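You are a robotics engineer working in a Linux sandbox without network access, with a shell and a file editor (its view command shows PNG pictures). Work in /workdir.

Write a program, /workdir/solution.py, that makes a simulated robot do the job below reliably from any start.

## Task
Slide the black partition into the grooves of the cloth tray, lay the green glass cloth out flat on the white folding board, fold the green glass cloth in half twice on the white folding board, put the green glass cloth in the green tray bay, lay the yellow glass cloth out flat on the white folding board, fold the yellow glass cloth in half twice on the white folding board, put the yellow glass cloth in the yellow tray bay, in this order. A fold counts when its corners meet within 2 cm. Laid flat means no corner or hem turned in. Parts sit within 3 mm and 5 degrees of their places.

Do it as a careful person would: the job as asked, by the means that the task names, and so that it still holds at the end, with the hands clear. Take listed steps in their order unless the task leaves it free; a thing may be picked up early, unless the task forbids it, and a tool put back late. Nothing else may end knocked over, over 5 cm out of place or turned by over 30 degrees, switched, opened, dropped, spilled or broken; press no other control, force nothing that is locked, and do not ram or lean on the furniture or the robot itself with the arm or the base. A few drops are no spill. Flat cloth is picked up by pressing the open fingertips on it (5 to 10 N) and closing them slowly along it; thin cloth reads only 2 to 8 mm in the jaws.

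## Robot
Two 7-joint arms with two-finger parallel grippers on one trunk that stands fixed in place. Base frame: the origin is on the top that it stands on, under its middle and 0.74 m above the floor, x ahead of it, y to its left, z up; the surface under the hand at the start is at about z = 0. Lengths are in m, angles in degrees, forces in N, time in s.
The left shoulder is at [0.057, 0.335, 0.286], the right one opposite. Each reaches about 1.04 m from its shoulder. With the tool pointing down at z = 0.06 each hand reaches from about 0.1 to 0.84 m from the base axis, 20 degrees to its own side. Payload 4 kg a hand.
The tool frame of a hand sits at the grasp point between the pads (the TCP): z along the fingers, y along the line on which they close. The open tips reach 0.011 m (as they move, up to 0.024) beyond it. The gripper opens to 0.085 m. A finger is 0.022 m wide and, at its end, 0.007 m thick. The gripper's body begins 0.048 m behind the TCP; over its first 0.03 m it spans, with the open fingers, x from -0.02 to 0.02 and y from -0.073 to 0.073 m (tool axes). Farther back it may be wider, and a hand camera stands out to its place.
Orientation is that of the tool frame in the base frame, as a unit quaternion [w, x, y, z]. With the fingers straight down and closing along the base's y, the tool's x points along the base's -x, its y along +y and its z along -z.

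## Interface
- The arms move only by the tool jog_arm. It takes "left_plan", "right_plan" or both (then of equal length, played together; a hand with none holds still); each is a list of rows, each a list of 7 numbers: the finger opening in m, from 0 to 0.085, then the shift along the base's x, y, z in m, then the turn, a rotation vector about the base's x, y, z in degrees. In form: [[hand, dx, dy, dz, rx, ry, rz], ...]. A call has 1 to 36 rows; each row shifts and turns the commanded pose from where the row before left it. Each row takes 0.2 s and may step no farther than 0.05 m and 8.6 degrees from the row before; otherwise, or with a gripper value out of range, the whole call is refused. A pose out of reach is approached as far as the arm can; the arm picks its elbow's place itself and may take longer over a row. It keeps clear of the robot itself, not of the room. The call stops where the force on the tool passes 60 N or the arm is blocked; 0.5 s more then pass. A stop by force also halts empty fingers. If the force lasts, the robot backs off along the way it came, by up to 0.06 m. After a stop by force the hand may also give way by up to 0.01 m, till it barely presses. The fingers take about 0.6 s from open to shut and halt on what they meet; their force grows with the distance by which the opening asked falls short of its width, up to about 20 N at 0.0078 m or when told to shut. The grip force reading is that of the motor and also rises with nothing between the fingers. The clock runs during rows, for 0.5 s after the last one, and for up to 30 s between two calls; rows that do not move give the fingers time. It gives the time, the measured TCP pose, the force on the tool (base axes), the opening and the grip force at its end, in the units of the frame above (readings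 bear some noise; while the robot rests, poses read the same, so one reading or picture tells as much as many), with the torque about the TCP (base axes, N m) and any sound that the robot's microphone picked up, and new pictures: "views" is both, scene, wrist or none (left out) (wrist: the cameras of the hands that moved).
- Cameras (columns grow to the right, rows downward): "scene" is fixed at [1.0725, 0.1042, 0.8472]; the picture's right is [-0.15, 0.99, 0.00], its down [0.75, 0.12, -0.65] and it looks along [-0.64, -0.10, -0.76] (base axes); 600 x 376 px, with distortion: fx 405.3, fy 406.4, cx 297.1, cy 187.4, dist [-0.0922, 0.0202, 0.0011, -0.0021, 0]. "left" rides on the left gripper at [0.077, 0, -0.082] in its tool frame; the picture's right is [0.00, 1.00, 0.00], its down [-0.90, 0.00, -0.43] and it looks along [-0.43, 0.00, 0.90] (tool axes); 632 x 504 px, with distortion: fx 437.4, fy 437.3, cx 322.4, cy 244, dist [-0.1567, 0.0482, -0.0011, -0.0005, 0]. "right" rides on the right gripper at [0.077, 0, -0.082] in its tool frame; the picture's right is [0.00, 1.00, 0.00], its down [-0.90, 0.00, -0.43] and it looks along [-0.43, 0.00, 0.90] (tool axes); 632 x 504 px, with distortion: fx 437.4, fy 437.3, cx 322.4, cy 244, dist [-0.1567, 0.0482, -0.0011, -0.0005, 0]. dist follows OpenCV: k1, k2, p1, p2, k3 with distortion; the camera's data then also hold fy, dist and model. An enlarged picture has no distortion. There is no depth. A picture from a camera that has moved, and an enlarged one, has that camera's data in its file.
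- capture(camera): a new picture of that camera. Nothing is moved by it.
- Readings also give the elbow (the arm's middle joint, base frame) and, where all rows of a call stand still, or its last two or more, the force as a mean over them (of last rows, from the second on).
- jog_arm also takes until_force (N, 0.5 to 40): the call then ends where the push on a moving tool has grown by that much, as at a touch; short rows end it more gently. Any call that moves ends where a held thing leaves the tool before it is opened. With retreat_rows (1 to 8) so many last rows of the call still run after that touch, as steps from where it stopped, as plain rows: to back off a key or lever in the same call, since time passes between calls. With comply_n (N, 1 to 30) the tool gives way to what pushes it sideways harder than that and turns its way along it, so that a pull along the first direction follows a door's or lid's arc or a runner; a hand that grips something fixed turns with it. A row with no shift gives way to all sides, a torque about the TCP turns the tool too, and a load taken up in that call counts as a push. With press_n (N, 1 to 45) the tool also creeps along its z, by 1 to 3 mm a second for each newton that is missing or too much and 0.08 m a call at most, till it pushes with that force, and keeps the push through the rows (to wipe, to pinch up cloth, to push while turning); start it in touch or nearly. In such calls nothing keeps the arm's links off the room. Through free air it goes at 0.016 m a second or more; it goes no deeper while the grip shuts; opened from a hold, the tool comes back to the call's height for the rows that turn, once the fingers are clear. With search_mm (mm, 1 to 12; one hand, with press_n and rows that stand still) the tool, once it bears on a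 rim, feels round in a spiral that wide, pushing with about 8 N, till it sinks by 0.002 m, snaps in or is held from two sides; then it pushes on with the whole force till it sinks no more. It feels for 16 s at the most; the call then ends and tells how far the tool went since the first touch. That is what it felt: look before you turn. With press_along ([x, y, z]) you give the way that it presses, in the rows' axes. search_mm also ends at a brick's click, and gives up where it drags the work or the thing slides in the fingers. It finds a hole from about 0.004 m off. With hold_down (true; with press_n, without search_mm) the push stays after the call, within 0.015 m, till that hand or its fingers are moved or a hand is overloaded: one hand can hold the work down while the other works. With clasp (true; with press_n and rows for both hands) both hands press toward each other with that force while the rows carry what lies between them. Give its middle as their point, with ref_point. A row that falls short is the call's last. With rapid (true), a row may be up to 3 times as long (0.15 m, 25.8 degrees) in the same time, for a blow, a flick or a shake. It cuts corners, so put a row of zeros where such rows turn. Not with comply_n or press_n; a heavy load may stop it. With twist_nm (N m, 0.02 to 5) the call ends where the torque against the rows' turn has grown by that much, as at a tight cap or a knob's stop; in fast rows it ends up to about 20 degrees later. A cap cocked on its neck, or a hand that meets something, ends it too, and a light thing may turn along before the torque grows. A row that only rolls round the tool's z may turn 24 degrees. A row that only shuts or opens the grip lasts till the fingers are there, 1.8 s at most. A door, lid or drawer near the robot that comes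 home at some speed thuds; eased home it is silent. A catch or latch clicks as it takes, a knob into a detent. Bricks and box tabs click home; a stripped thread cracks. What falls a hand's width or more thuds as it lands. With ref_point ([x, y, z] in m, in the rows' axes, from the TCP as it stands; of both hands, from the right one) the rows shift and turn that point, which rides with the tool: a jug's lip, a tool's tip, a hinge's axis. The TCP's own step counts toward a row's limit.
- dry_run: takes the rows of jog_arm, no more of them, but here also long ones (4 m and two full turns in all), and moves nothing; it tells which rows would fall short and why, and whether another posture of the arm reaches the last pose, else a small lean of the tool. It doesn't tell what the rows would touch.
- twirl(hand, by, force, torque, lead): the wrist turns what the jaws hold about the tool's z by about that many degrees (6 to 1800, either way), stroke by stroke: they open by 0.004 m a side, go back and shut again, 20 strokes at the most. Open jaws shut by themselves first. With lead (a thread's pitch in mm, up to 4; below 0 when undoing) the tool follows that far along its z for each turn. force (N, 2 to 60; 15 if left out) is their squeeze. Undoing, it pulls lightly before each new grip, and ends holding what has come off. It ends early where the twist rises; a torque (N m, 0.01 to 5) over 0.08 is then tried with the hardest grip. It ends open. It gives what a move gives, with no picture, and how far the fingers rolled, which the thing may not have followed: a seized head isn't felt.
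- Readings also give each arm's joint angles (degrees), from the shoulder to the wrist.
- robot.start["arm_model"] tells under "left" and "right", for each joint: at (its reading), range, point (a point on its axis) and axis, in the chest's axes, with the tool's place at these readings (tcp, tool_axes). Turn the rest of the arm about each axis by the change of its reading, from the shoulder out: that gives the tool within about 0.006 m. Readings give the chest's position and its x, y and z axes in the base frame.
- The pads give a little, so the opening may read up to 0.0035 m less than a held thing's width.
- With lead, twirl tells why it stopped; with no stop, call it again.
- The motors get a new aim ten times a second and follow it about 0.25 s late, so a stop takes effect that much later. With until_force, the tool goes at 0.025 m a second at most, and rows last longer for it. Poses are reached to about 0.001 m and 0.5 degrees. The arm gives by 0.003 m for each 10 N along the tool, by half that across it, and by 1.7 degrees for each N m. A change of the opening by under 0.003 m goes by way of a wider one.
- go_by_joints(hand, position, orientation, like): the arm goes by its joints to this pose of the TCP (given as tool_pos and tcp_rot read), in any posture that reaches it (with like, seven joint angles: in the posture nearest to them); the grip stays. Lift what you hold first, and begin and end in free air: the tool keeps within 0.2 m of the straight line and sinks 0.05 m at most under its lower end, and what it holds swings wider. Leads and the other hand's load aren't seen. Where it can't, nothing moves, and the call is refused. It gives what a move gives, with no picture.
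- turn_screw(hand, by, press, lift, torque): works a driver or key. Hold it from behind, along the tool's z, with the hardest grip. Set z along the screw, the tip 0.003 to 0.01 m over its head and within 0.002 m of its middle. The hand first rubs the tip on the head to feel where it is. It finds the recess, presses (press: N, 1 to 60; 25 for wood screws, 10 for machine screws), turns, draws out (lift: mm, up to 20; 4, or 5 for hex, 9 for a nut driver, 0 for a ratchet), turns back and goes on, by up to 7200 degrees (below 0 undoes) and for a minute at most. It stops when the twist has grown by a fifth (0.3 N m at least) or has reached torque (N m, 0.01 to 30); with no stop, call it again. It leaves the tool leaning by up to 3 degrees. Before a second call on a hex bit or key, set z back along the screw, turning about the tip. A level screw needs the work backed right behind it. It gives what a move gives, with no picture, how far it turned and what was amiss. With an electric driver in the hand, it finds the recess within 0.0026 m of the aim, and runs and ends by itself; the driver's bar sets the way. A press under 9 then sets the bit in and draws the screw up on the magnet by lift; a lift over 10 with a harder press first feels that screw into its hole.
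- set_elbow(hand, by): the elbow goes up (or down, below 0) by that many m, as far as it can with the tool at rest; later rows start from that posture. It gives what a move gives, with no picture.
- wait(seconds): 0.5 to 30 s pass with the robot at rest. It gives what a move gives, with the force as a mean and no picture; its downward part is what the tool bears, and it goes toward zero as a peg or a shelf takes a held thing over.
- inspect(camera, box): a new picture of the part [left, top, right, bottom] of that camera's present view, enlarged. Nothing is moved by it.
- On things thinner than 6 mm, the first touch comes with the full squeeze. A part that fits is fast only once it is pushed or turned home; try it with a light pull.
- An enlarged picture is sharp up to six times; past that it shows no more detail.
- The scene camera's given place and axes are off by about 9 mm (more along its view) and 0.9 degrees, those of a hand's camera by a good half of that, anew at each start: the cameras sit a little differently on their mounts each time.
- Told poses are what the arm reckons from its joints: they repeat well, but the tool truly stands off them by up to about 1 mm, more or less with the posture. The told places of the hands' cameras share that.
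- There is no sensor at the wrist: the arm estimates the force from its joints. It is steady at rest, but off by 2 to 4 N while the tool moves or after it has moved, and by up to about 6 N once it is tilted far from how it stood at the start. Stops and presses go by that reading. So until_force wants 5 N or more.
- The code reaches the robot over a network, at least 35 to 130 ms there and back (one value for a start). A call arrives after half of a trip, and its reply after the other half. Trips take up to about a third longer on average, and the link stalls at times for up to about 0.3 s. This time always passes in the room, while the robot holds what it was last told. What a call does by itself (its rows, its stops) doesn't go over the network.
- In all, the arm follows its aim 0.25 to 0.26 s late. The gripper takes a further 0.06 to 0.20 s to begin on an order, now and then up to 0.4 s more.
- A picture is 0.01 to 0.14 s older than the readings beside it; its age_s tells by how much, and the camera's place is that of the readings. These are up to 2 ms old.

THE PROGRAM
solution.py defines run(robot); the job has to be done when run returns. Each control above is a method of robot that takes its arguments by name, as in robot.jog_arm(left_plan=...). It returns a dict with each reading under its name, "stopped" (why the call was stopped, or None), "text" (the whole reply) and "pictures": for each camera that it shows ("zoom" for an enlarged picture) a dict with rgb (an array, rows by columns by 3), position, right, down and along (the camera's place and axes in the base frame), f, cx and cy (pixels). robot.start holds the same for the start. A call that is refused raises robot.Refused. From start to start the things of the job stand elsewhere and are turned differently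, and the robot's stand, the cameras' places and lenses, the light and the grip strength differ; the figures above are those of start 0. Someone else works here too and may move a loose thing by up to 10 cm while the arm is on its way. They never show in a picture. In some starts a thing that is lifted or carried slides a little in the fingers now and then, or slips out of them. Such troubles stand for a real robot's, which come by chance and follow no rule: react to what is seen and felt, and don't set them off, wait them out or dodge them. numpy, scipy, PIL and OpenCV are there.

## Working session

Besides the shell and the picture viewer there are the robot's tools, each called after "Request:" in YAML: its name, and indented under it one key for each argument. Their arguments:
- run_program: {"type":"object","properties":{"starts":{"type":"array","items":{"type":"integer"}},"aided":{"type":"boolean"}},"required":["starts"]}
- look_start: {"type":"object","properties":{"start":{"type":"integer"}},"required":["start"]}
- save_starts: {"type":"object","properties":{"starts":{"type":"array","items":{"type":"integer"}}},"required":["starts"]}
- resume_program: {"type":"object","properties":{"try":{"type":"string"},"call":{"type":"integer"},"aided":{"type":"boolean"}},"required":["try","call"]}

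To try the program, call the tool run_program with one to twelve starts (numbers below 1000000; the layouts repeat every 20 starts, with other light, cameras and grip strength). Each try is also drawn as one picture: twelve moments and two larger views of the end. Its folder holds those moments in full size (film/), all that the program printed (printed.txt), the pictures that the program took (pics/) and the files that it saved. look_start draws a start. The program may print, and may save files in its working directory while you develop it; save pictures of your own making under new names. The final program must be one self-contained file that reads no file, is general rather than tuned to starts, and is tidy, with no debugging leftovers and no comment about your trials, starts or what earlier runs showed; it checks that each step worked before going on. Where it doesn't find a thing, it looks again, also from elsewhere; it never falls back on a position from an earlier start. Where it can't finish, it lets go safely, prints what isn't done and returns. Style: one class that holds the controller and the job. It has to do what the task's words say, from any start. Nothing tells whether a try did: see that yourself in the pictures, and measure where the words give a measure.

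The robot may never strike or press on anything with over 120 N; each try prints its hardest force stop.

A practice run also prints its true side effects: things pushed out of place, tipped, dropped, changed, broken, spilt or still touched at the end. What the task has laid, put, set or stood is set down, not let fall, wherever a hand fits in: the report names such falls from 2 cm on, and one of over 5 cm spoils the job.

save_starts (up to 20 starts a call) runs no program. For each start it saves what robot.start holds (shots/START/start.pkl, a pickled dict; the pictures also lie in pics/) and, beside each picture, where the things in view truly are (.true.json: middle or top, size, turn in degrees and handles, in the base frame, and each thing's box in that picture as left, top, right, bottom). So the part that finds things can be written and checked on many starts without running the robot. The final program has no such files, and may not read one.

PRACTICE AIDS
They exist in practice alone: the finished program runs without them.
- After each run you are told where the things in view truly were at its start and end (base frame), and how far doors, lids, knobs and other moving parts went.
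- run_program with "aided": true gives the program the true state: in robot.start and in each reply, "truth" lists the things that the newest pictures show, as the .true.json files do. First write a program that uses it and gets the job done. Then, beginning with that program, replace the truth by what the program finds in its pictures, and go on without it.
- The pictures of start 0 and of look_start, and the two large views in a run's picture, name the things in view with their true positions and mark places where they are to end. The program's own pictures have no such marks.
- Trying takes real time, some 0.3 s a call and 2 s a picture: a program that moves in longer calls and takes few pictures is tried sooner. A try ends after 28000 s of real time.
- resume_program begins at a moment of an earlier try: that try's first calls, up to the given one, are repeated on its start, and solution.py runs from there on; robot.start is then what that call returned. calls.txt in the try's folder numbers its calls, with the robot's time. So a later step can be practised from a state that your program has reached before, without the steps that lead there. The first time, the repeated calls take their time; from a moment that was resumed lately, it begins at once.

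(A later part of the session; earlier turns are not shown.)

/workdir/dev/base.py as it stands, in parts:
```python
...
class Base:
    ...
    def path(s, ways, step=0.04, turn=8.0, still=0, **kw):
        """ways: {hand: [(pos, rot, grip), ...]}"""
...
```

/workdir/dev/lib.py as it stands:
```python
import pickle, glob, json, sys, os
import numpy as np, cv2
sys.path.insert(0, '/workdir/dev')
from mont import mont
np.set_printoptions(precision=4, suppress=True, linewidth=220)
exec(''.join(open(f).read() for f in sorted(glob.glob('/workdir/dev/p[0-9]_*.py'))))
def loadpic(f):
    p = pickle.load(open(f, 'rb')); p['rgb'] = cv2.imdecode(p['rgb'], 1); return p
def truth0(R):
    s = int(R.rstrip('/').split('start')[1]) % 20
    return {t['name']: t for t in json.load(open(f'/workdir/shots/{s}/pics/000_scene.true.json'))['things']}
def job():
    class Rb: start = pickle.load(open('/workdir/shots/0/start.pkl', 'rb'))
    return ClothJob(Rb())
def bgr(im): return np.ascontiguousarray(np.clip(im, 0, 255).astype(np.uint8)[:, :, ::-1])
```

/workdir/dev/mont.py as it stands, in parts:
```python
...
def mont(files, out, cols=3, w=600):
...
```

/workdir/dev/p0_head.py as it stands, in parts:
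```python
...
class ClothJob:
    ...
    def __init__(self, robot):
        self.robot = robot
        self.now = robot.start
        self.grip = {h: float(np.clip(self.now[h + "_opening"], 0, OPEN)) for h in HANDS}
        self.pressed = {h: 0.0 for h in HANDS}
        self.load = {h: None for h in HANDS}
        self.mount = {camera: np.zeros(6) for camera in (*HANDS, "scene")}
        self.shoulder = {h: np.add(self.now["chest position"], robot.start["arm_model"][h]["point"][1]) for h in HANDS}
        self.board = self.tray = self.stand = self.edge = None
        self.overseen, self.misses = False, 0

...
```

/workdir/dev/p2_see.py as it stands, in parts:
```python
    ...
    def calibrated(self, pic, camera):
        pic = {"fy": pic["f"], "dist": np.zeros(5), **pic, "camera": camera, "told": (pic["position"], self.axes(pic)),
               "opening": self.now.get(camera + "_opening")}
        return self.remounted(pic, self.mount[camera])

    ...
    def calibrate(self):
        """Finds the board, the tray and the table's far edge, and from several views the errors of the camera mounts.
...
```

View /workdir/pics/m.png

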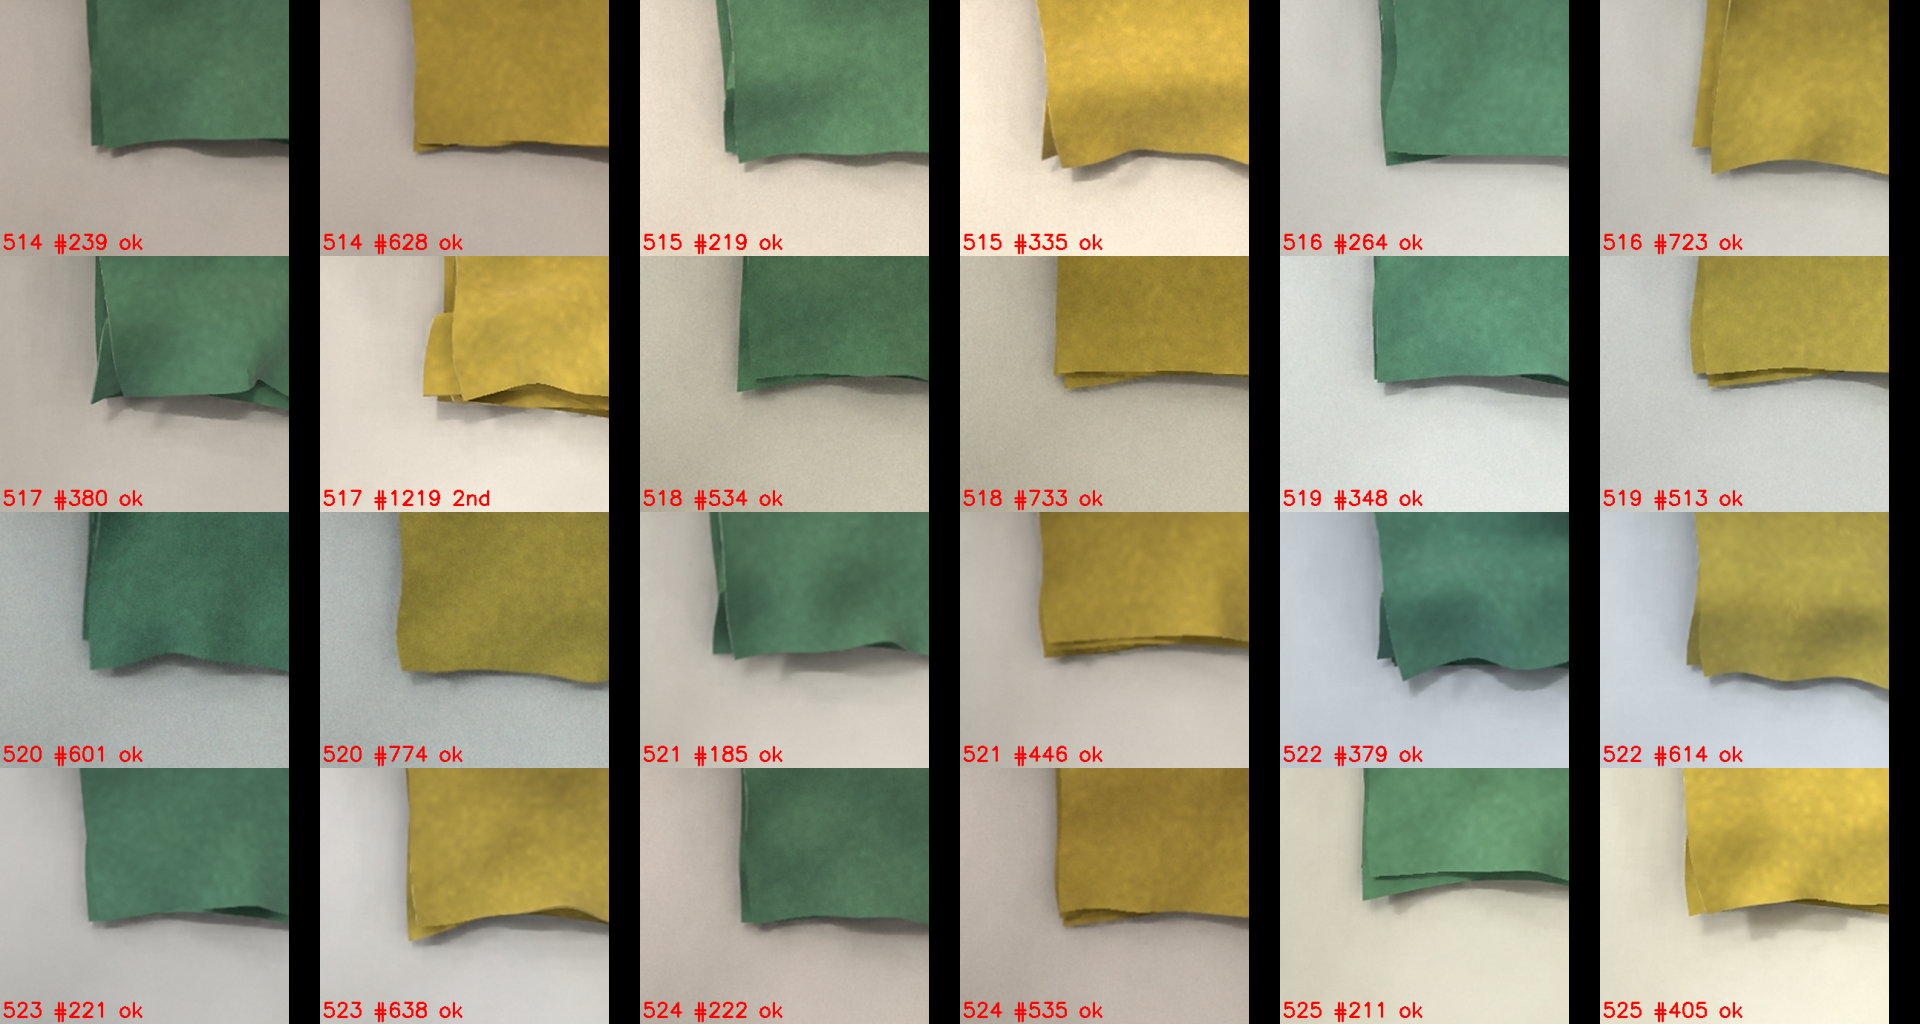

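```bash
cd /workdir/dev; cat > /tmp/s2.py <<'E'
from lib import *
def load(f):
    j = json.load(open(f)); j.update({k: np.array(j[k]) for k in ('position', 'right', 'down', 'along')}); j['rgb'] = cv2.imread(f[:-4] + 'png')[:, :, ::-1].copy(); return j
ims = []
for s in range(514, 526):
    R = '/workdir/runs/065_start%d/pics/' % s
    fs = sorted(glob.glob(R + '*_left.json'), key=lambda f: int(os.path.basename(f).split('_')[0]))
    for k, f in enumerate(fs):
        j = json.load(open(f))
        if abs(j['position'][2] - 0.38) < 0.004 and j['along'][0] < -0.3 and j['position'][1] > 0.35:
            im = cv2.resize(cv2.imread(f[:-4] + 'png')[0:240, 190:450], None, fx=1.5, fy=1.5, interpolation=cv2.INTER_CUBIC)
            cv2.putText(im, '%d #%s' % (s, os.path.basename(f).split('_')[0]), (3, 350), 0, 0.9, (0, 0, 255), 2); ims.append(im)
mont(ims, '/workdir/pics/m.png', 6, 320)
R = '/workdir/runs/065_start521/pics/'
fs = [f for f in sorted(glob.glob(R + '*.json'), key=lambda f: int(os.path.basename(f).split('_')[0])) if not os.path.basename(f).startswith('000')]
print([os.path.basename(f) for f in fs[:20]])
J = job(); it = iter(fs)
J.travel = lambda *a, **k: True
J.picture = lambda cam: J.calibrated(load(next(it)), cam)
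J.close_up = lambda *a: J.calibrated(load(next(it)), 'scene')
print(J.calibrate()); print(repr(dict(mount={k: v.round(6).tolist() for k, v in J.mount.items()}, board=J.board.round(5).tolist(), tray=J.tray.round(5).tolist(), edge=float(J.edge), overseen=bool(J.overseen))))
E
PYTHONPATH=.:$PYTHONPATH python3 /tmp/s2.py; cat rb.sh r14.py; sed -n 160,200p /workdir/runs/065_start521/calls.txt | tr '\n' ';'; ls /workdir/runs/065_start521/pics | grep -E "^1[6-9][0-9].*png" | tr '\n' ' '
```

```text
['002_scene.json', '003_scene.json', '005_right.json', '008_right.json', '010_right.json', '013_right.json', '015_right.json', '018_left.json', '020_left.json', '022_left.json', '025_left.json', '027_left.json', '029_left.json', '032_left.json', '034_left.json', '037_zoom.json', '039_left.json', '042_left.json', '044_left.json', '046_left.json']
True
{'mount': {'left': [0.004044, 0.006362, 0.0041, 0.012037, -0.006261, 0.000745], 'right': [0.002977, -0.002825, 0.008058, 0.002007, -0.003771, 0.002342], 'scene': [-0.016904, -0.006953, -0.009496, 0.001997, 0.009667, -0.011608]}, 'board': [0.53613, 0.10514, 0.05147], 'tray': [0.5203, 0.41533, -0.04174], 'edge': 0.21400000000000002, 'overseen': True}
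#!/bin/bash
cd /workdir; cat dev/p[0-9]_*.py dev/hooks.py dev/resume_state.py dev/$1.py > solution.py; python3 -m py_compile solution.py; date
class V(Dev):
    colour = 'green'; stepwise = False
def body(s):
    seen = s.find_cloth('green')
    doubled = s.fold_once(s.square_up(seen))
    folded = doubled and s.fold_twice(doubled)
    if folded: s.say('store', s.store(folded))
def run(robot):
    s = resumed(robot, V); s.cap = 420; guarded(s, body)
160 282.5 s jog_arm;161 283.6 s jog_arm;162 287.8 s jog_arm;163 287.9 s capture;164 292.3 s jog_arm;165 294.5 s jog_arm;166 296.4 s jog_arm;167 299.2 s jog_arm;168 302.3 s jog_arm;169 302.4 s inspect;170 303.0 s capture;171 310.0 s jog_arm;172 311.2 s jog_arm;173 312.4 s jog_arm;174 314.4 s jog_arm;175 314.5 s capture;176 314.6 s capture;177 317.3 s jog_arm;178 317.4 s capture;179 320.4 s jog_arm;180 320.4 s capture;181 321.6 s jog_arm;182 324.0 s jog_arm;183 324.8 s jog_arm;184 326.0 s jog_arm;185 326.9 s jog_arm;186 331.8 s jog_arm;187 338.2 s jog_arm;188 338.2 s inspect;189 339.6 s jog_arm;190 341.8 s jog_arm;191 343.0 s jog_arm;192 346.1 s jog_arm;193 347.8 s set_elbow;194 352.5 s go_by_joints;195 352.6 s capture;196 353.7 s jog_arm;197 356.7 s jog_arm;198 358.0 s jog_arm;199 363.6 s jog_arm;200 365.3 s jog_arm;160_left.png 163_left.png 169_left.png 183_left.png 185_left.png 188_left.png 190_left.png 196_left.png 
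```

View /workdir/pics/m.png

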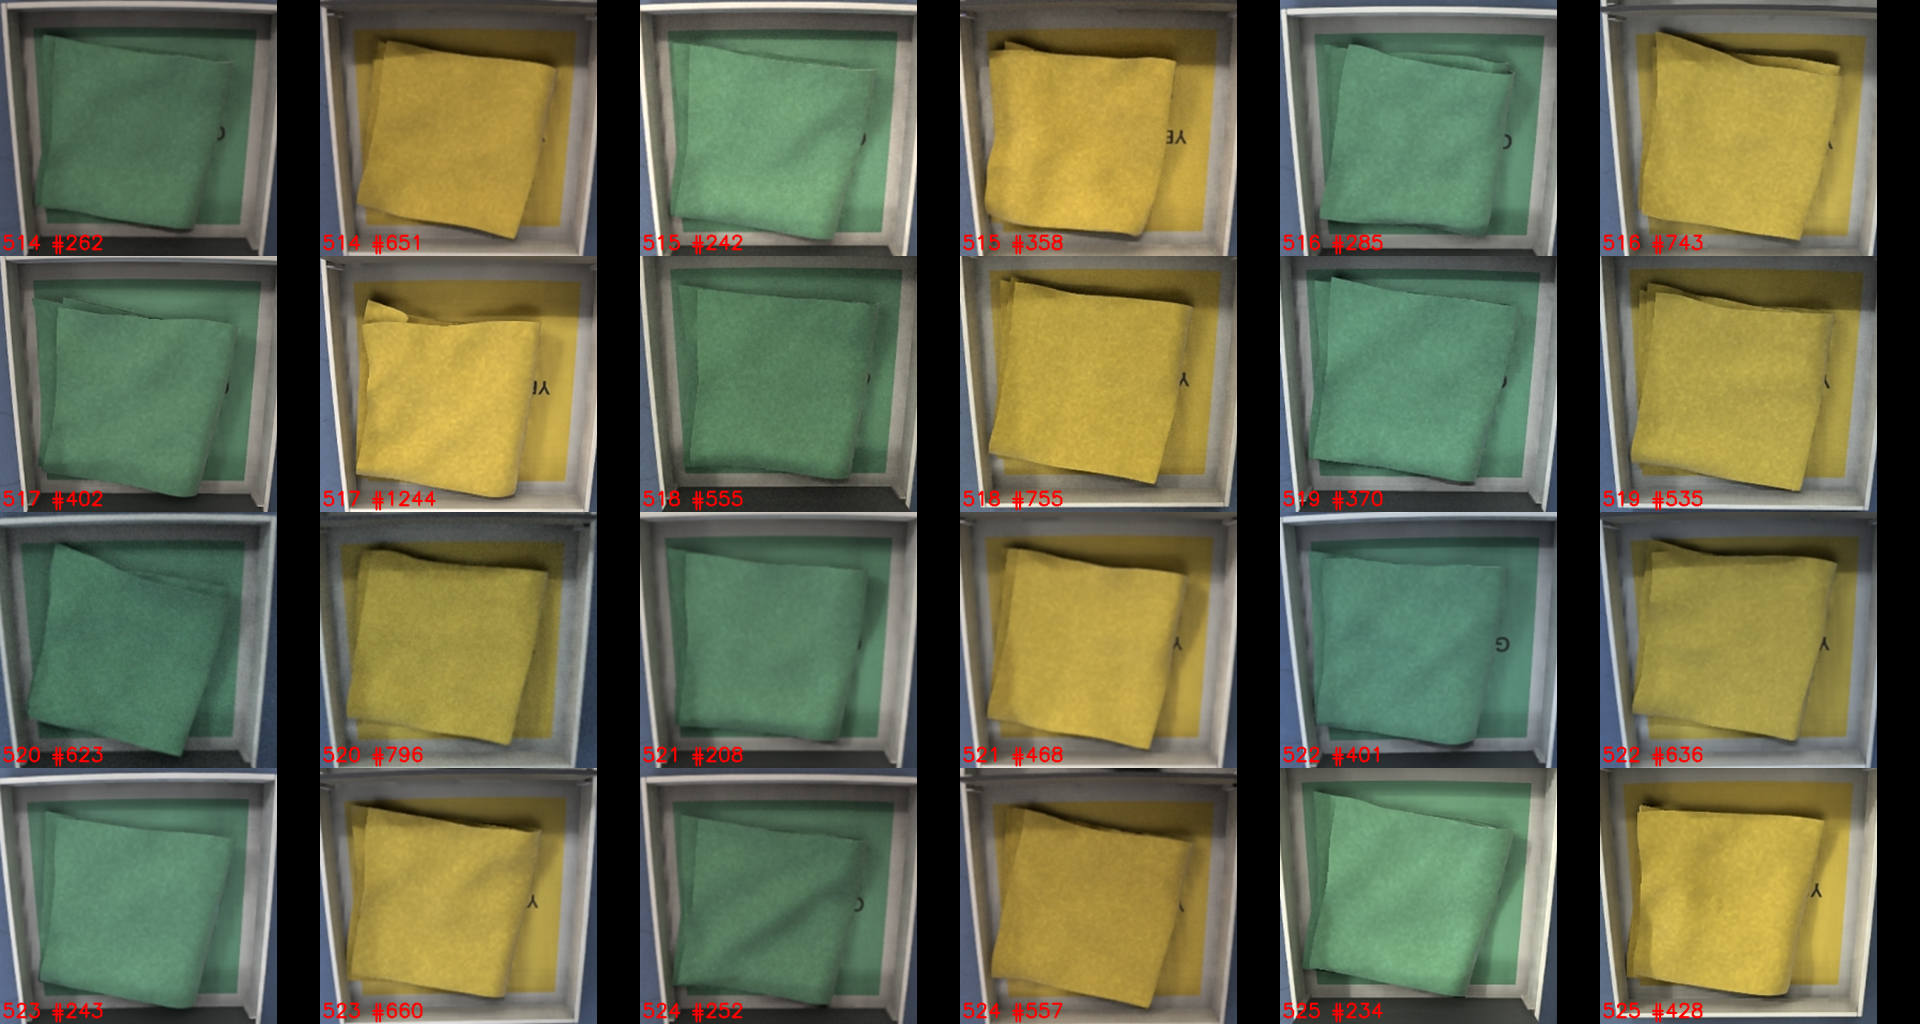

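```bash
cd /workdir; cmp solution.py dev/final_a.txt && echo same; wc -l solution.py; grep -n "PATIENCE" solution.py; grep -n "def " solution.py | sed -n 1,200p
```

```text
same
1553 solution.py
37:PATIENCE = 2400                               # s of the robot's clock after which no cloth is laid out anew
1254:        while self.now["clock"] < PATIENCE:
44:    def __init__(self, robot):
58:    def unit(v):
62:    def way(degrees):
67:    def heading(v):
71:    def wrap(degrees, period=360.0):
75:    def at(cls, frame, x, y, z=None):
81:    def rectangle(cls, frame, size, z=None):
86:    def within(cls, frame, points):
92:    def pose(position, yaw, lean=(0.0, 0.0)):
97:    def attitude(pose):
102:    def as_pose(cls, position, attitude, rough_yaw):
109:    def tip_length(opening):
115:    def where(self, hand):
121:    def force(self, hand):
124:    def holds(self, hand):
127:    def is_at(self, hand, pose):
131:    def yaws(self, hand, yaw, period=180.0):
136:    def stretch(self, hand, pose):
140:    def in_reach(self, hand, pose, way=None, reach=REACH[1]):
151:    def tips(self, hand):
156:    def by_tips(self, hand, tips, yaw, lean=(0.0, 0.0), way=None, reach=REACH[1]):
164:    def jog(self, plans, **options):
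173:    def move(self, routes, step=0.045, turn=8.0, rest=0, **options):
194:    def travel(self, goals, height=0.16, rest=1):
204:    def cross_over(self, goals, height, rest):
217:    def park(self):
220:    def rest_pose(self, hand):
223:    def raise_elbow(self, hand, aside, height):
229:    def straighten(self, hand):
239:    def set_grip(self, hands, opening, rows=2):
244:    def lift(self, hands, by, step=0.025, **options):
247:    def let_go(self, hands, opening):
255:    def axes(pic):
259:    def remounted(cls, pic, error):
265:    def calibrated(self, pic, camera):
270:    def picture(self, camera):
273:    def close_up(self, frame, size, whole=None):
280:    def view_pose(self, hand, target, height, yaw, slant=15.0):
286:    def view(self, hand, target, height, yaw, slant=15.0):
291:    def survey(self):
299:    def search(self, finder, name):
307:    def project(cls, pic, points):
318:    def unhidden(pic, pixels):
329:    def top_view(cls, pic, box, z, cell):
336:    def coloured(image, colour):
345:    def rectangles(cls, mask, box, cell, clean):
355:    def spot_board(self, pic):
364:    def spot_tray(self, pic):
376:    def dark_patches(self, pic, z):
396:    def contrast(pic, kind):
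402:    def outer_edges(cls, pic, frame, size, kind):
413:    def label_edges(cls, pic, tray, size=LABEL):
418:    def edge_rays(cls, pic, edge, span):
435:    def fit(cls, model, guess, spread, spans):
441:        def misses(x):
457:    def fit_tray(self, pic, guess):
466:    def tray_moved(self, frame, shift, turn):
470:    def follow_tray(self):
472:        def measure(near):
487:    def table_edge(self, pic):
496:    def calibrate(self):
507:        def by_hands(x):
512:        def by_scene(x):
538:    def refine(frame, pictures, finder):
545:    def plate_edges(cls, pic, centre, turn):
557:    def fit_plate(self, pictures, frame, z, standing, pitch=0.0):
559:        def model(x):
568:    def face_views(self, frame):
573:    def measure_plate(self, guess):
575:        def fitted(z, *posture):
588:    def find_partition(self):
590:        def finder(pic):
596:    def still_stands(self, pic, plate):
603:    def walls_round(self, frame):
607:    def close_on_plate(self, centre):
615:    def take_standing(self, plate):
626:    def take_lying(self, plate):
656:    def backed(self, pose, by):
660:    def carry_plate(self, goal):
667:    def check_hold(self):
684:        def model(x):
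697:    def over_grooves(self, bottom, shift=0.0):
703:    def slide_in(self, shift):
720:    def in_grooves(self, plate):
724:    def sits_in_grooves(self):
727:    def fit_partition(self):
751:    def set_plate_down(self, hand):
763:    def surface(self, xy):
768:    def filled(polygon, box, cell, shape):
772:    def cloth_map(self, pic, colour, box, z, cell):
778:    def outline(self, pic, colour, z=BOARD[2] + 0.0015):
793:    def cross(a, b):
797:    def straight_run(cls, points, slack):
805:    def corners(cls, ring):
826:    def quad(cls, ring):
837:    def cover(ring):
841:    def in_view(self, pic, points, margin=0.006):
846:    def relief(self, pic, corner):
853:    def sample(self, pic, places, z):
858:    def sight(self, pic, colour, centre):
869:    def find_cloth(self, colour, laid=None):
888:    def overlook(self, holder, colour):
902:    def agreement(self, hand, place, seen):
909:    def ridge_corners(self, hand, colour, outward):
920:    def will_meet(self, hand, colour, outward):
926:    def spot(self, hand, place, way, stay=True, then=0.0):
934:    def lean_at(self, hand, spot):
938:    def has_room(self, hand, spot, opening=BITE):
945:    def splay(self, places):
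951:    def touching(self, spots):
965:    def land(self, spots, opening, seen):
973:    def press(self, drifts, rows, force=6.0, opening=None, turn=0.0):
986:    def pinch(self, spots, seen):
1005:    def inward(self, hand):
1009:    def put_down(self, hands=HANDS):
1028:    def together(self, hands, middle, z, turn=0.0, tilt=(0.0, 0.0), wider=0.0):
1040:    def carry(self, stations, **options):
1045:    def hang(self, hands, place, z, turn=0.0):
1051:    def drape(self, hands, end, z, tilt=0.0):
1058:    def draw_over_edge(self, hands, length, end, z, tilt=0.0):
1071:    def corner_spot(self, hand, corner, then=0.0):
1078:    def hem_spot(self, hand, seen, corner, leg, along, inset=0.012, **options):
1085:    def lies_free(corner):
1089:    def grasp_spot(self, hand, seen, corner):
1096:    def trail(self, hand):
1104:    def hang_across(self, x, y, z, span=0.0):
1112:    def lay_by_corners(self, sense):
1120:    def hem_odds(self, seen, a, b):
1128:    def lay_by_pair(self, seen, skip):
1148:    def can_join(self, holder, spot):
1153:    def lay_with_neighbour(self, holder, seen, single):
1171:    def open_out(self, holder, seen, tail, least):
1187:    def first_grasp(self, seen, skip, anew):
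1203:    def unfurl(self, seen, hand, spot):
1225:    def square(self, seen):
1232:    def sharpness(self, seen):
1238:    def drag(self, seen, sense):
1248:    def lay_flat(self, colour):
1278:    def points(self, seen):
1286:    def has_shape(self, seen, shares, slack):
1291:    def square_up(self, seen):
1305:    def lift_ridge(self, seen):
1319:    def slip_off(self, hands):
1325:    def fold_once(self, seen):
1341:    def hang_out(self, seen, quarters, hands):
1366:    def beside(self, hand, place, z, opening=0.0, yaw=180.0, slant=55.0):
1372:    def move_upper_finger(self, places, z, opening, *attitude):
1381:    def clamp(self, hands, seen, layers):
1383:        def route(hand, *stops):
1407:    def lay_over(self, seen, lengths):
1427:    def is_stacked(self, seen):
1431:        def even(pic):
1440:    def fold_twice(self, seen):
1450:    def bay(self, colour):
1454:    def lay_in_bay(self, colour):
1456:        def station(frame, place, z, yaw, slant):
1472:    def off_walls(self, colour):
1483:    def draw_in(self, colour, way):
1492:    def store(self, seen):
1508:    def free_hands(self):
1515:    def persist(self, step, tries, failure):
1526:    def do_cloth(self, colour):
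1527:        def attempt():
1534:    def work(self):
1552:def run(robot):
```

```bash
cd /workdir; cat dev/p7_fold.py; ls dev/p*; ls -d tries/065* 2>/dev/null | head -3; ls | head -30
```

```text
    # ---------------------------------------------------------------- folding

    def points(self, seen):
        """The very tips of a four-sided outline, in the order that square() has."""
        tips, found = self.square(seen)[0], []
        for k, tip in enumerate(tips):
            out = self.unit(self.unit(tip - tips[k - 1]) + self.unit(tip - tips[(k + 1) % 4]))
            found.append(seen.ring[np.argmax(seen.ring @ out - (np.linalg.norm(seen.ring - tip, axis=1) > 0.03))] + 0.0028 * out)
        return np.array(found)

    def has_shape(self, seen, shares, slack):
        """Whether the outline fills a rectangle with these shares of the cloth's side, as it does when the layers' corners meet."""
        sides = np.sort(cv2.minAreaRect(seen.ring.astype(np.float32))[1])
        return np.all(np.abs(sides - CLOTH * np.array(shares)) < slack) and seen.cover * CLOTH ** 2 > 0.8 * sides.prod()

    def square_up(self, seen):
        """Stretches a flat cloth that lies askew along its shorter diagonal; gives the cloth as it then lies."""
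        tips = self.points(seen)
        short, long = sorted((tips[[1, 3]], tips[[2, 0]]), key=lambda ends: np.linalg.norm(ends[0] - ends[1]))
        short_by, way = np.linalg.norm(long[0] - long[1]) - np.linalg.norm(short[0] - short[1]), self.unit(short[0] - short[1])
        if short_by < 0.007:
            return seen
        spots = {h: SimpleNamespace(place=end - SIDE[h] * 0.035 * way, yaw=SIDE[h] * 90) for h, end in zip(HANDS, short)}
        if self.land(spots, 0.0, seen):
            by = min(0.0045 + short_by / 2, 0.018)
            self.press({h: SIDE[h] * way * by for h in HANDS}, 2 + int(by / 0.005), 10)
            self.lift(HANDS, 0.04)
        return self.find_cloth(seen.colour)

    def lift_ridge(self, seen):
        """Pinches the flat cloth at the middle of its left and its right hem and lifts it until its halves slope down to either side.

        Tells whether its corners are going to meet."""
        tips = self.points(seen)
        left, right = tips[[1, 2]].mean(0), tips[[0, 3]].mean(0)
        line = np.array([*(left + right) / 2, self.heading(left - right)])
        local = self.within(line, seen.ring)
        crossing = local[np.argsort(np.abs(local[:, 1]))[:48], 0]
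        ends = {h: np.median(crossing[SIDE[h] * (crossing - crossing.mean()) >= 0]) - SIDE[h] * 0.011 for h in HANDS}
        spots = {h: SimpleNamespace(place=self.at(line, ends[h], 0), yaw=line[2] + yaw, stay=np.zeros(2)) for h, yaw in zip(HANDS, (0, -180))}
        return (self.pinch(spots, seen) and self.lift(HANDS, 0.03, rest=1)
                and all(self.will_meet(h, seen.colour, SIDE[h] * (left - right)) for h in HANDS))

    def slip_off(self, hands):
        """Opens the fingers and draws them off the cloth along their length, so that they don't roll it."""
        self.set_grip(hands, 0.022)
        self.load.update({h: None for h in hands})
        self.move({h: [self.in_reach(h, self.backed(self.where(h), 0.06))] for h in hands}, step=0.02)

    def fold_once(self, seen):
        """Lifts the flat cloth by its middle until both halves hang together, and lays them down with the spine toward the robot.

        Gives the doubled cloth as seen, or None."""
        if not (self.has_shape(seen, (1, 1), 0.04) and self.lift_ridge(seen)):
            return None
        middle, apart = np.mean([self.tips(h)[:2] for h in HANDS], 0), (self.tips("left") - self.tips("right"))[:2]
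        turn = self.wrap(self.board[2] + 90 - self.heading(apart))
        stations = [self.together(HANDS, middle + gone * (self.at(self.board, 0.13, 0) - middle), 0.165, gone * turn, wider=gone * 0.003)
                    for gone in np.linspace(0, 1, 2 + int(abs(turn) / 14))]
        if not (self.carry(stations, step=0.03) and self.draw_over_edge(HANDS, CLOTH / 2, (0, 0), 0.014, 30)):
            return None
        self.slip_off(HANDS)
        seen = self.find_cloth(seen.colour, (0.05, 0))
        return seen if self.has_shape(seen, (0.53, 1), (0.022, 0.03)) else None

    def hang_out(self, seen, quarters, hands):
        """Presses on the folded cloth, turns it by so many quarters and slides it until its far end stands out over the table's edge.

        What counts are the sides of these hands. Gives the cloth as it is then seen and the lengths of its left and right side, or None."""
        sides, tips = [HANDS.index(h) for h in hands], np.roll(self.points(seen), quarters, 0)
        lengths = np.linalg.norm(tips[[1, 0]] - tips[[2, 3]], axis=1)
        length = lengths[sides].mean()
        for _ in range(4):
            along = self.unit(tips[0] + tips[1] - tips[2] - tips[3])
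            behind, turn = min(length / 2, length - 0.09), self.wrap(self.board[2] - self.heading(along))
            start = tips[2:].mean(0) + (behind + (tips[2:][sides].mean(0) - tips[2:].mean(0)) @ along) * along
            if self.land({"left": self.spot("left", start, self.way(self.heading(along) + 90 * (length < 0.2)), then=turn)}, 0.08, seen):
                drift = self.at(self.board, self.edge + OVERHANG - length + behind, -0.075) - start
                self.press({"left": drift}, 3 + int(max(abs(turn) / 8, np.linalg.norm(drift) / 0.014)), 5, turn=turn)
                self.lift(["left"], 0.05)
                quarters = 0
            cover, seen = seen.cover, self.find_cloth(seen.colour, (self.edge + OVERHANG - length / 2, -0.075))
            if not 0.7 < seen.cover / cover < 1.3:
                return None
            tips = np.roll(self.points(seen), quarters, 0)
            near = self.within(self.board, tips[2:])
            if not quarters and abs(near[sides, 0].mean() + length - self.edge - OVERHANG) < 0.006 and abs(near[:, 1].mean() + 0.075) < 0.03:
                return seen, lengths
        return None

    def beside(self, hand, place, z, opening=0.0, yaw=180.0, slant=55.0):
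        """The pose in which a hand, slanting in from its own side, has its lower fingertip at this place of the board."""
        self.grip[hand], inward = opening, self.way(self.board[2] - SIDE[hand] * 90)
        middle = self.at(self.board, *place, z) + opening / 2 * np.append(self.way(slant)[0] * inward, self.way(slant)[1])
        return self.by_tips(hand, middle, self.board[2] + SIDE[hand] * yaw, slant * inward, self.way(self.board[2]), FULL_REACH)

    def move_upper_finger(self, places, z, opening, *attitude):
        """Opens or shuts slanting jaws while their lower fingertips stay at these places; the jaws follow a row behind the arm."""
        plans = {}
        for h, place in places.items():
            openings = np.linspace(self.grip[h], opening, 2 + int(abs(opening - self.grip[h]) / 0.015))
            steps = np.diff([self.beside(h, place, z, o, *attitude)[:3] for o in openings], axis=0)
            plans[h] = [[o, *step, 0, 0, 0] for o, step in zip(openings, steps)] + [[opening] + [0] * 6] * 2
        self.jog(plans)

    def clamp(self, hands, seen, layers):
        """Takes cloth that stands out over the table's edge from the side, with one finger under its so many layers."""
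        def route(hand, *stops):
            return [self.beside(hand, places[hand] + [0, SIDE[hand] * out], z, OPEN) for out, z in stops]

        ring, depth = self.within(self.board, seen.ring), 0.016 + 0.0035 * layers
        hems = ring[np.argsort(np.abs(ring[:, 0] - self.edge + 0.004))[:20], 1]
        places = {h: np.array([self.edge + 0.023, SIDE[h] * (np.max(SIDE[h] * hems) - depth)]) for h in hands}
        for h in hands:
            places[h][0] += 0.0012 * route(h, (0, -0.048))[0][4:] @ self.way(self.board[2])
        clear, held = depth + 0.012, []
        if not self.travel({h: route(h, (clear, 0.02))[0] for h in hands}, height=0.12):
            return False
        for h in hands:
            if self.move({h: route(h, (clear, -0.048), (0, -0.048))}, step=0.015) and self.move({h: route(h, (0, 0.004))}, step=0.008):
                self.move_upper_finger({h: places[h]}, 0.004, 0.0)
            held.append(h)
            if not (self.holds(h) and self.now[h + "_opening"] > 0.001 * layers - 0.0003):
                for hand in held[::-1]:
                    z = 0.004 if self.grip[hand] == 0 else -0.048
                    self.move_upper_finger({hand: places[hand]}, z, OPEN)
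                    self.move({hand: route(hand, (clear, z), (clear, 0.04))}, step=0.02)
                return False
        self.load.update({h: SimpleNamespace(cloth=True, opening=0.03, stay=0.0) for h in hands})
        return True

    def lay_over(self, seen, lengths):
        """Carries the clamped end of the doubled cloth, whose sides are so long, over to its near end and lets go."""
        tips, starts, ends = self.within(self.board, self.points(seen)), {h: self.within(self.board, self.tips(h)) for h in HANDS}, {}
        along = self.unit(tips[0] + tips[1] - tips[2] - tips[3])
        for h, start in starts.items():
            share = self.cross(along, start - tips[2]) / self.cross(along, tips[3] - tips[2])
            near, length = tips[2] + share * (tips[3] - tips[2]), lengths @ (1 - share, share)
            ends[h] = start + (length - 2 * (start - near) @ along - 0.003) * along
        arc = ((0.03, 0.03, 170, 55), (0.2, 0.062, 140, 55), (0.45, 0.104, 95, 55), (0.68, 0.098, 60, 52), (0.85, 0.068, 35, 48),
               (0.96, 0.036, 15, 45), (1, 0.023, 5, 45))
        if not self.carry([{h: self.beside(h, start + gone * (ends[h] - start) - [0, SIDE[h] * 0.006 * self.way(yaw)[1]], z, 0.0, yaw, slant)
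                            for h, start in starts.items()} for gone, z, yaw, slant in arc], step=0.018, rest=1):
            self.slip_off(HANDS)
            return False
        self.move_upper_finger(ends, 0.023, 0.014, 5, 45)
        self.load.update({h: None for h in HANDS})
        self.move({h: [self.beside(h, end + [0, SIDE[h] * out], z, 0.014, 5, 45) for out, z in ((0.008, 0.028), (0.032, 0.034), (0.042, 0.06))]
                   for h, end in ends.items()}, step=0.012)
        return True

    def is_stacked(self, seen):
        """Whether a close look at the folded cloth's open corner shows no hem or crease well inside its outline.

        What may be the edge of the hand's shadow is looked at from another side too."""
        def even(pic):
            light = cv2.GaussianBlur(np.log(self.sample(pic, patch, BOARD[2] + 0.004)[..., 1] + 5), (0, 0), 2)
            grain, steepest = np.percentile(np.hypot(*np.gradient(light)), (50, 99))
            return steepest < max(0.036, 3.5 * grain)

        tips, steps = self.square(seen)[0], np.arange(0.016, 0.041, 0.0005)
        patch = tips[2] + steps[:, None, None] * self.unit(tips[1] - tips[2]) + steps[:, None] * self.unit(tips[3] - tips[2])
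        return any(even(self.view("left", patch.mean((0, 1)), 0.22, yaw, slant)) for yaw, slant in ((180, 4), (90, 12)))

    def fold_twice(self, seen):
        """Takes one end of the doubled cloth at the table's edge and lays it on the other; gives the folded cloth as seen, or None."""
        seen, lengths = self.hang_out(seen, 1, HANDS) or (None, None)
        if seen is None or not (self.clamp(HANDS, seen, 2) and self.lay_over(seen, lengths)):
            return None
        seen = self.find_cloth(seen.colour, (0.04, -0.075))
        return seen if self.has_shape(seen, (0.52, 0.52), 0.025) and self.is_stacked(seen) else None

    # ---------------------------------------------------------------- storing

    def bay(self, colour):
        """The frame of this colour's bay; its y points away from the board."""
        return np.array([*self.at(self.tray, BAY_OFFSET if colour == "green" else -BAY_OFFSET, 0), self.wrap(self.tray[2], 180)])

    def lay_in_bay(self, colour):
        """Lifts the cloth by its corners and draws it into its bay along the diagonal; tells whether it stayed in the fingers."""
        def station(frame, place, z, yaw, slant):
            return {"left": self.by_tips("left", self.at(frame, *place, z), frame[2] + yaw, slant * self.way(frame[2] - 90))}

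        start = self.within(self.board, self.tips("left"))
        if not self.carry([station(self.board, start - back, *rest) for back, *rest in
                           ((0.01, 0.05, 175, 52), (0.05, 0.14, 155, 45), (0.08, 0.22, 145, 38))], step=0.025):
            return False
        self.follow_tray()
        bay, end = self.bay(colour), np.array([0.054, 0.036])
        path = ((0.16, 0.23, 145, 38), (0.1, 0.16, 145, 36), (0.055, 0.09, 150, 35), (0.028, 0.045, 158, 35), (0.014, 0.025, 162, 35),
                (0.0, 0.022, 165, 35))
        if not self.carry([station(bay, end - before, *rest) for before, *rest in path], step=0.022):
            return False
        self.slip_off(["left"])
        return True

    def off_walls(self, colour):
        """The way in which the cloth has to be drawn to come off the walls of its bay; nothing if it lies on none."""
        bay = self.bay(colour)
        pic, way = self.view("left", bay, 0.38, 180, 10), np.zeros(2)
        for heading, reach in ((bay[2] + 90, TRAY[1] / 2), (bay[2] - 90, TRAY[1] / 2),
                               (self.heading(bay[:2] - self.tray[:2]), TRAY[0] / 2 - BAY_OFFSET)):
            wall = (*bay[:2], heading)
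            top = self.at(wall, reach - np.linspace(0.001, 0.003, 5)[:, None], np.linspace(-0.08, 0.08, 80)[:, None, None])
            way -= self.way(heading) * (self.coloured(self.sample(pic, top, TRAY[2]), colour).mean() > 0.1)
        return way

    def draw_in(self, colour, way):
        """Presses on a cloth that lies partly in its bay and draws it this way."""
        bay, self.grip["left"] = self.bay(colour), 0.06
        down = self.by_tips("left", np.append(bay[:2] - 0.025 * way, TRAY_FLOOR + 0.01), bay[2] + 180)
        if self.travel({"left": down + [0, 0, 0.07, 0, 0, 0]}):
            self.move({"left": [down]}, step=0.005, until_force=6)
            self.press({"left": 0.02 * way}, 4)
            self.lift(["left"], 0.08)

    def store(self, seen):
        """Puts the folded cloth into its bay; tells whether it is seen to lie there."""
        colour = seen.colour
        self.follow_tray()
        seen, _ = self.hang_out(seen, -1, ["left"]) or (None, None)
        if seen is None or not (self.clamp(["left"], seen, 4) and self.lay_in_bay(colour)):
            return False
        for _ in range(4):
            way = self.off_walls(colour)
            if not way.any():
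                return True
            self.draw_in(colour, way)
        return False

dev/p0_head.py
dev/p1_motion.py
dev/p2_see.py
dev/p3_part.py
dev/p4_clothsee.py
dev/p5_clothmove.py
dev/p6_flat.py
dev/p7_fold.py
dev/p8_job.py
dev/pick.py
dev/pics_at.py
dev/pinches.py
dev/pl.py
__pycache__
dev
pics
runs
shots
solution.py
start0
```

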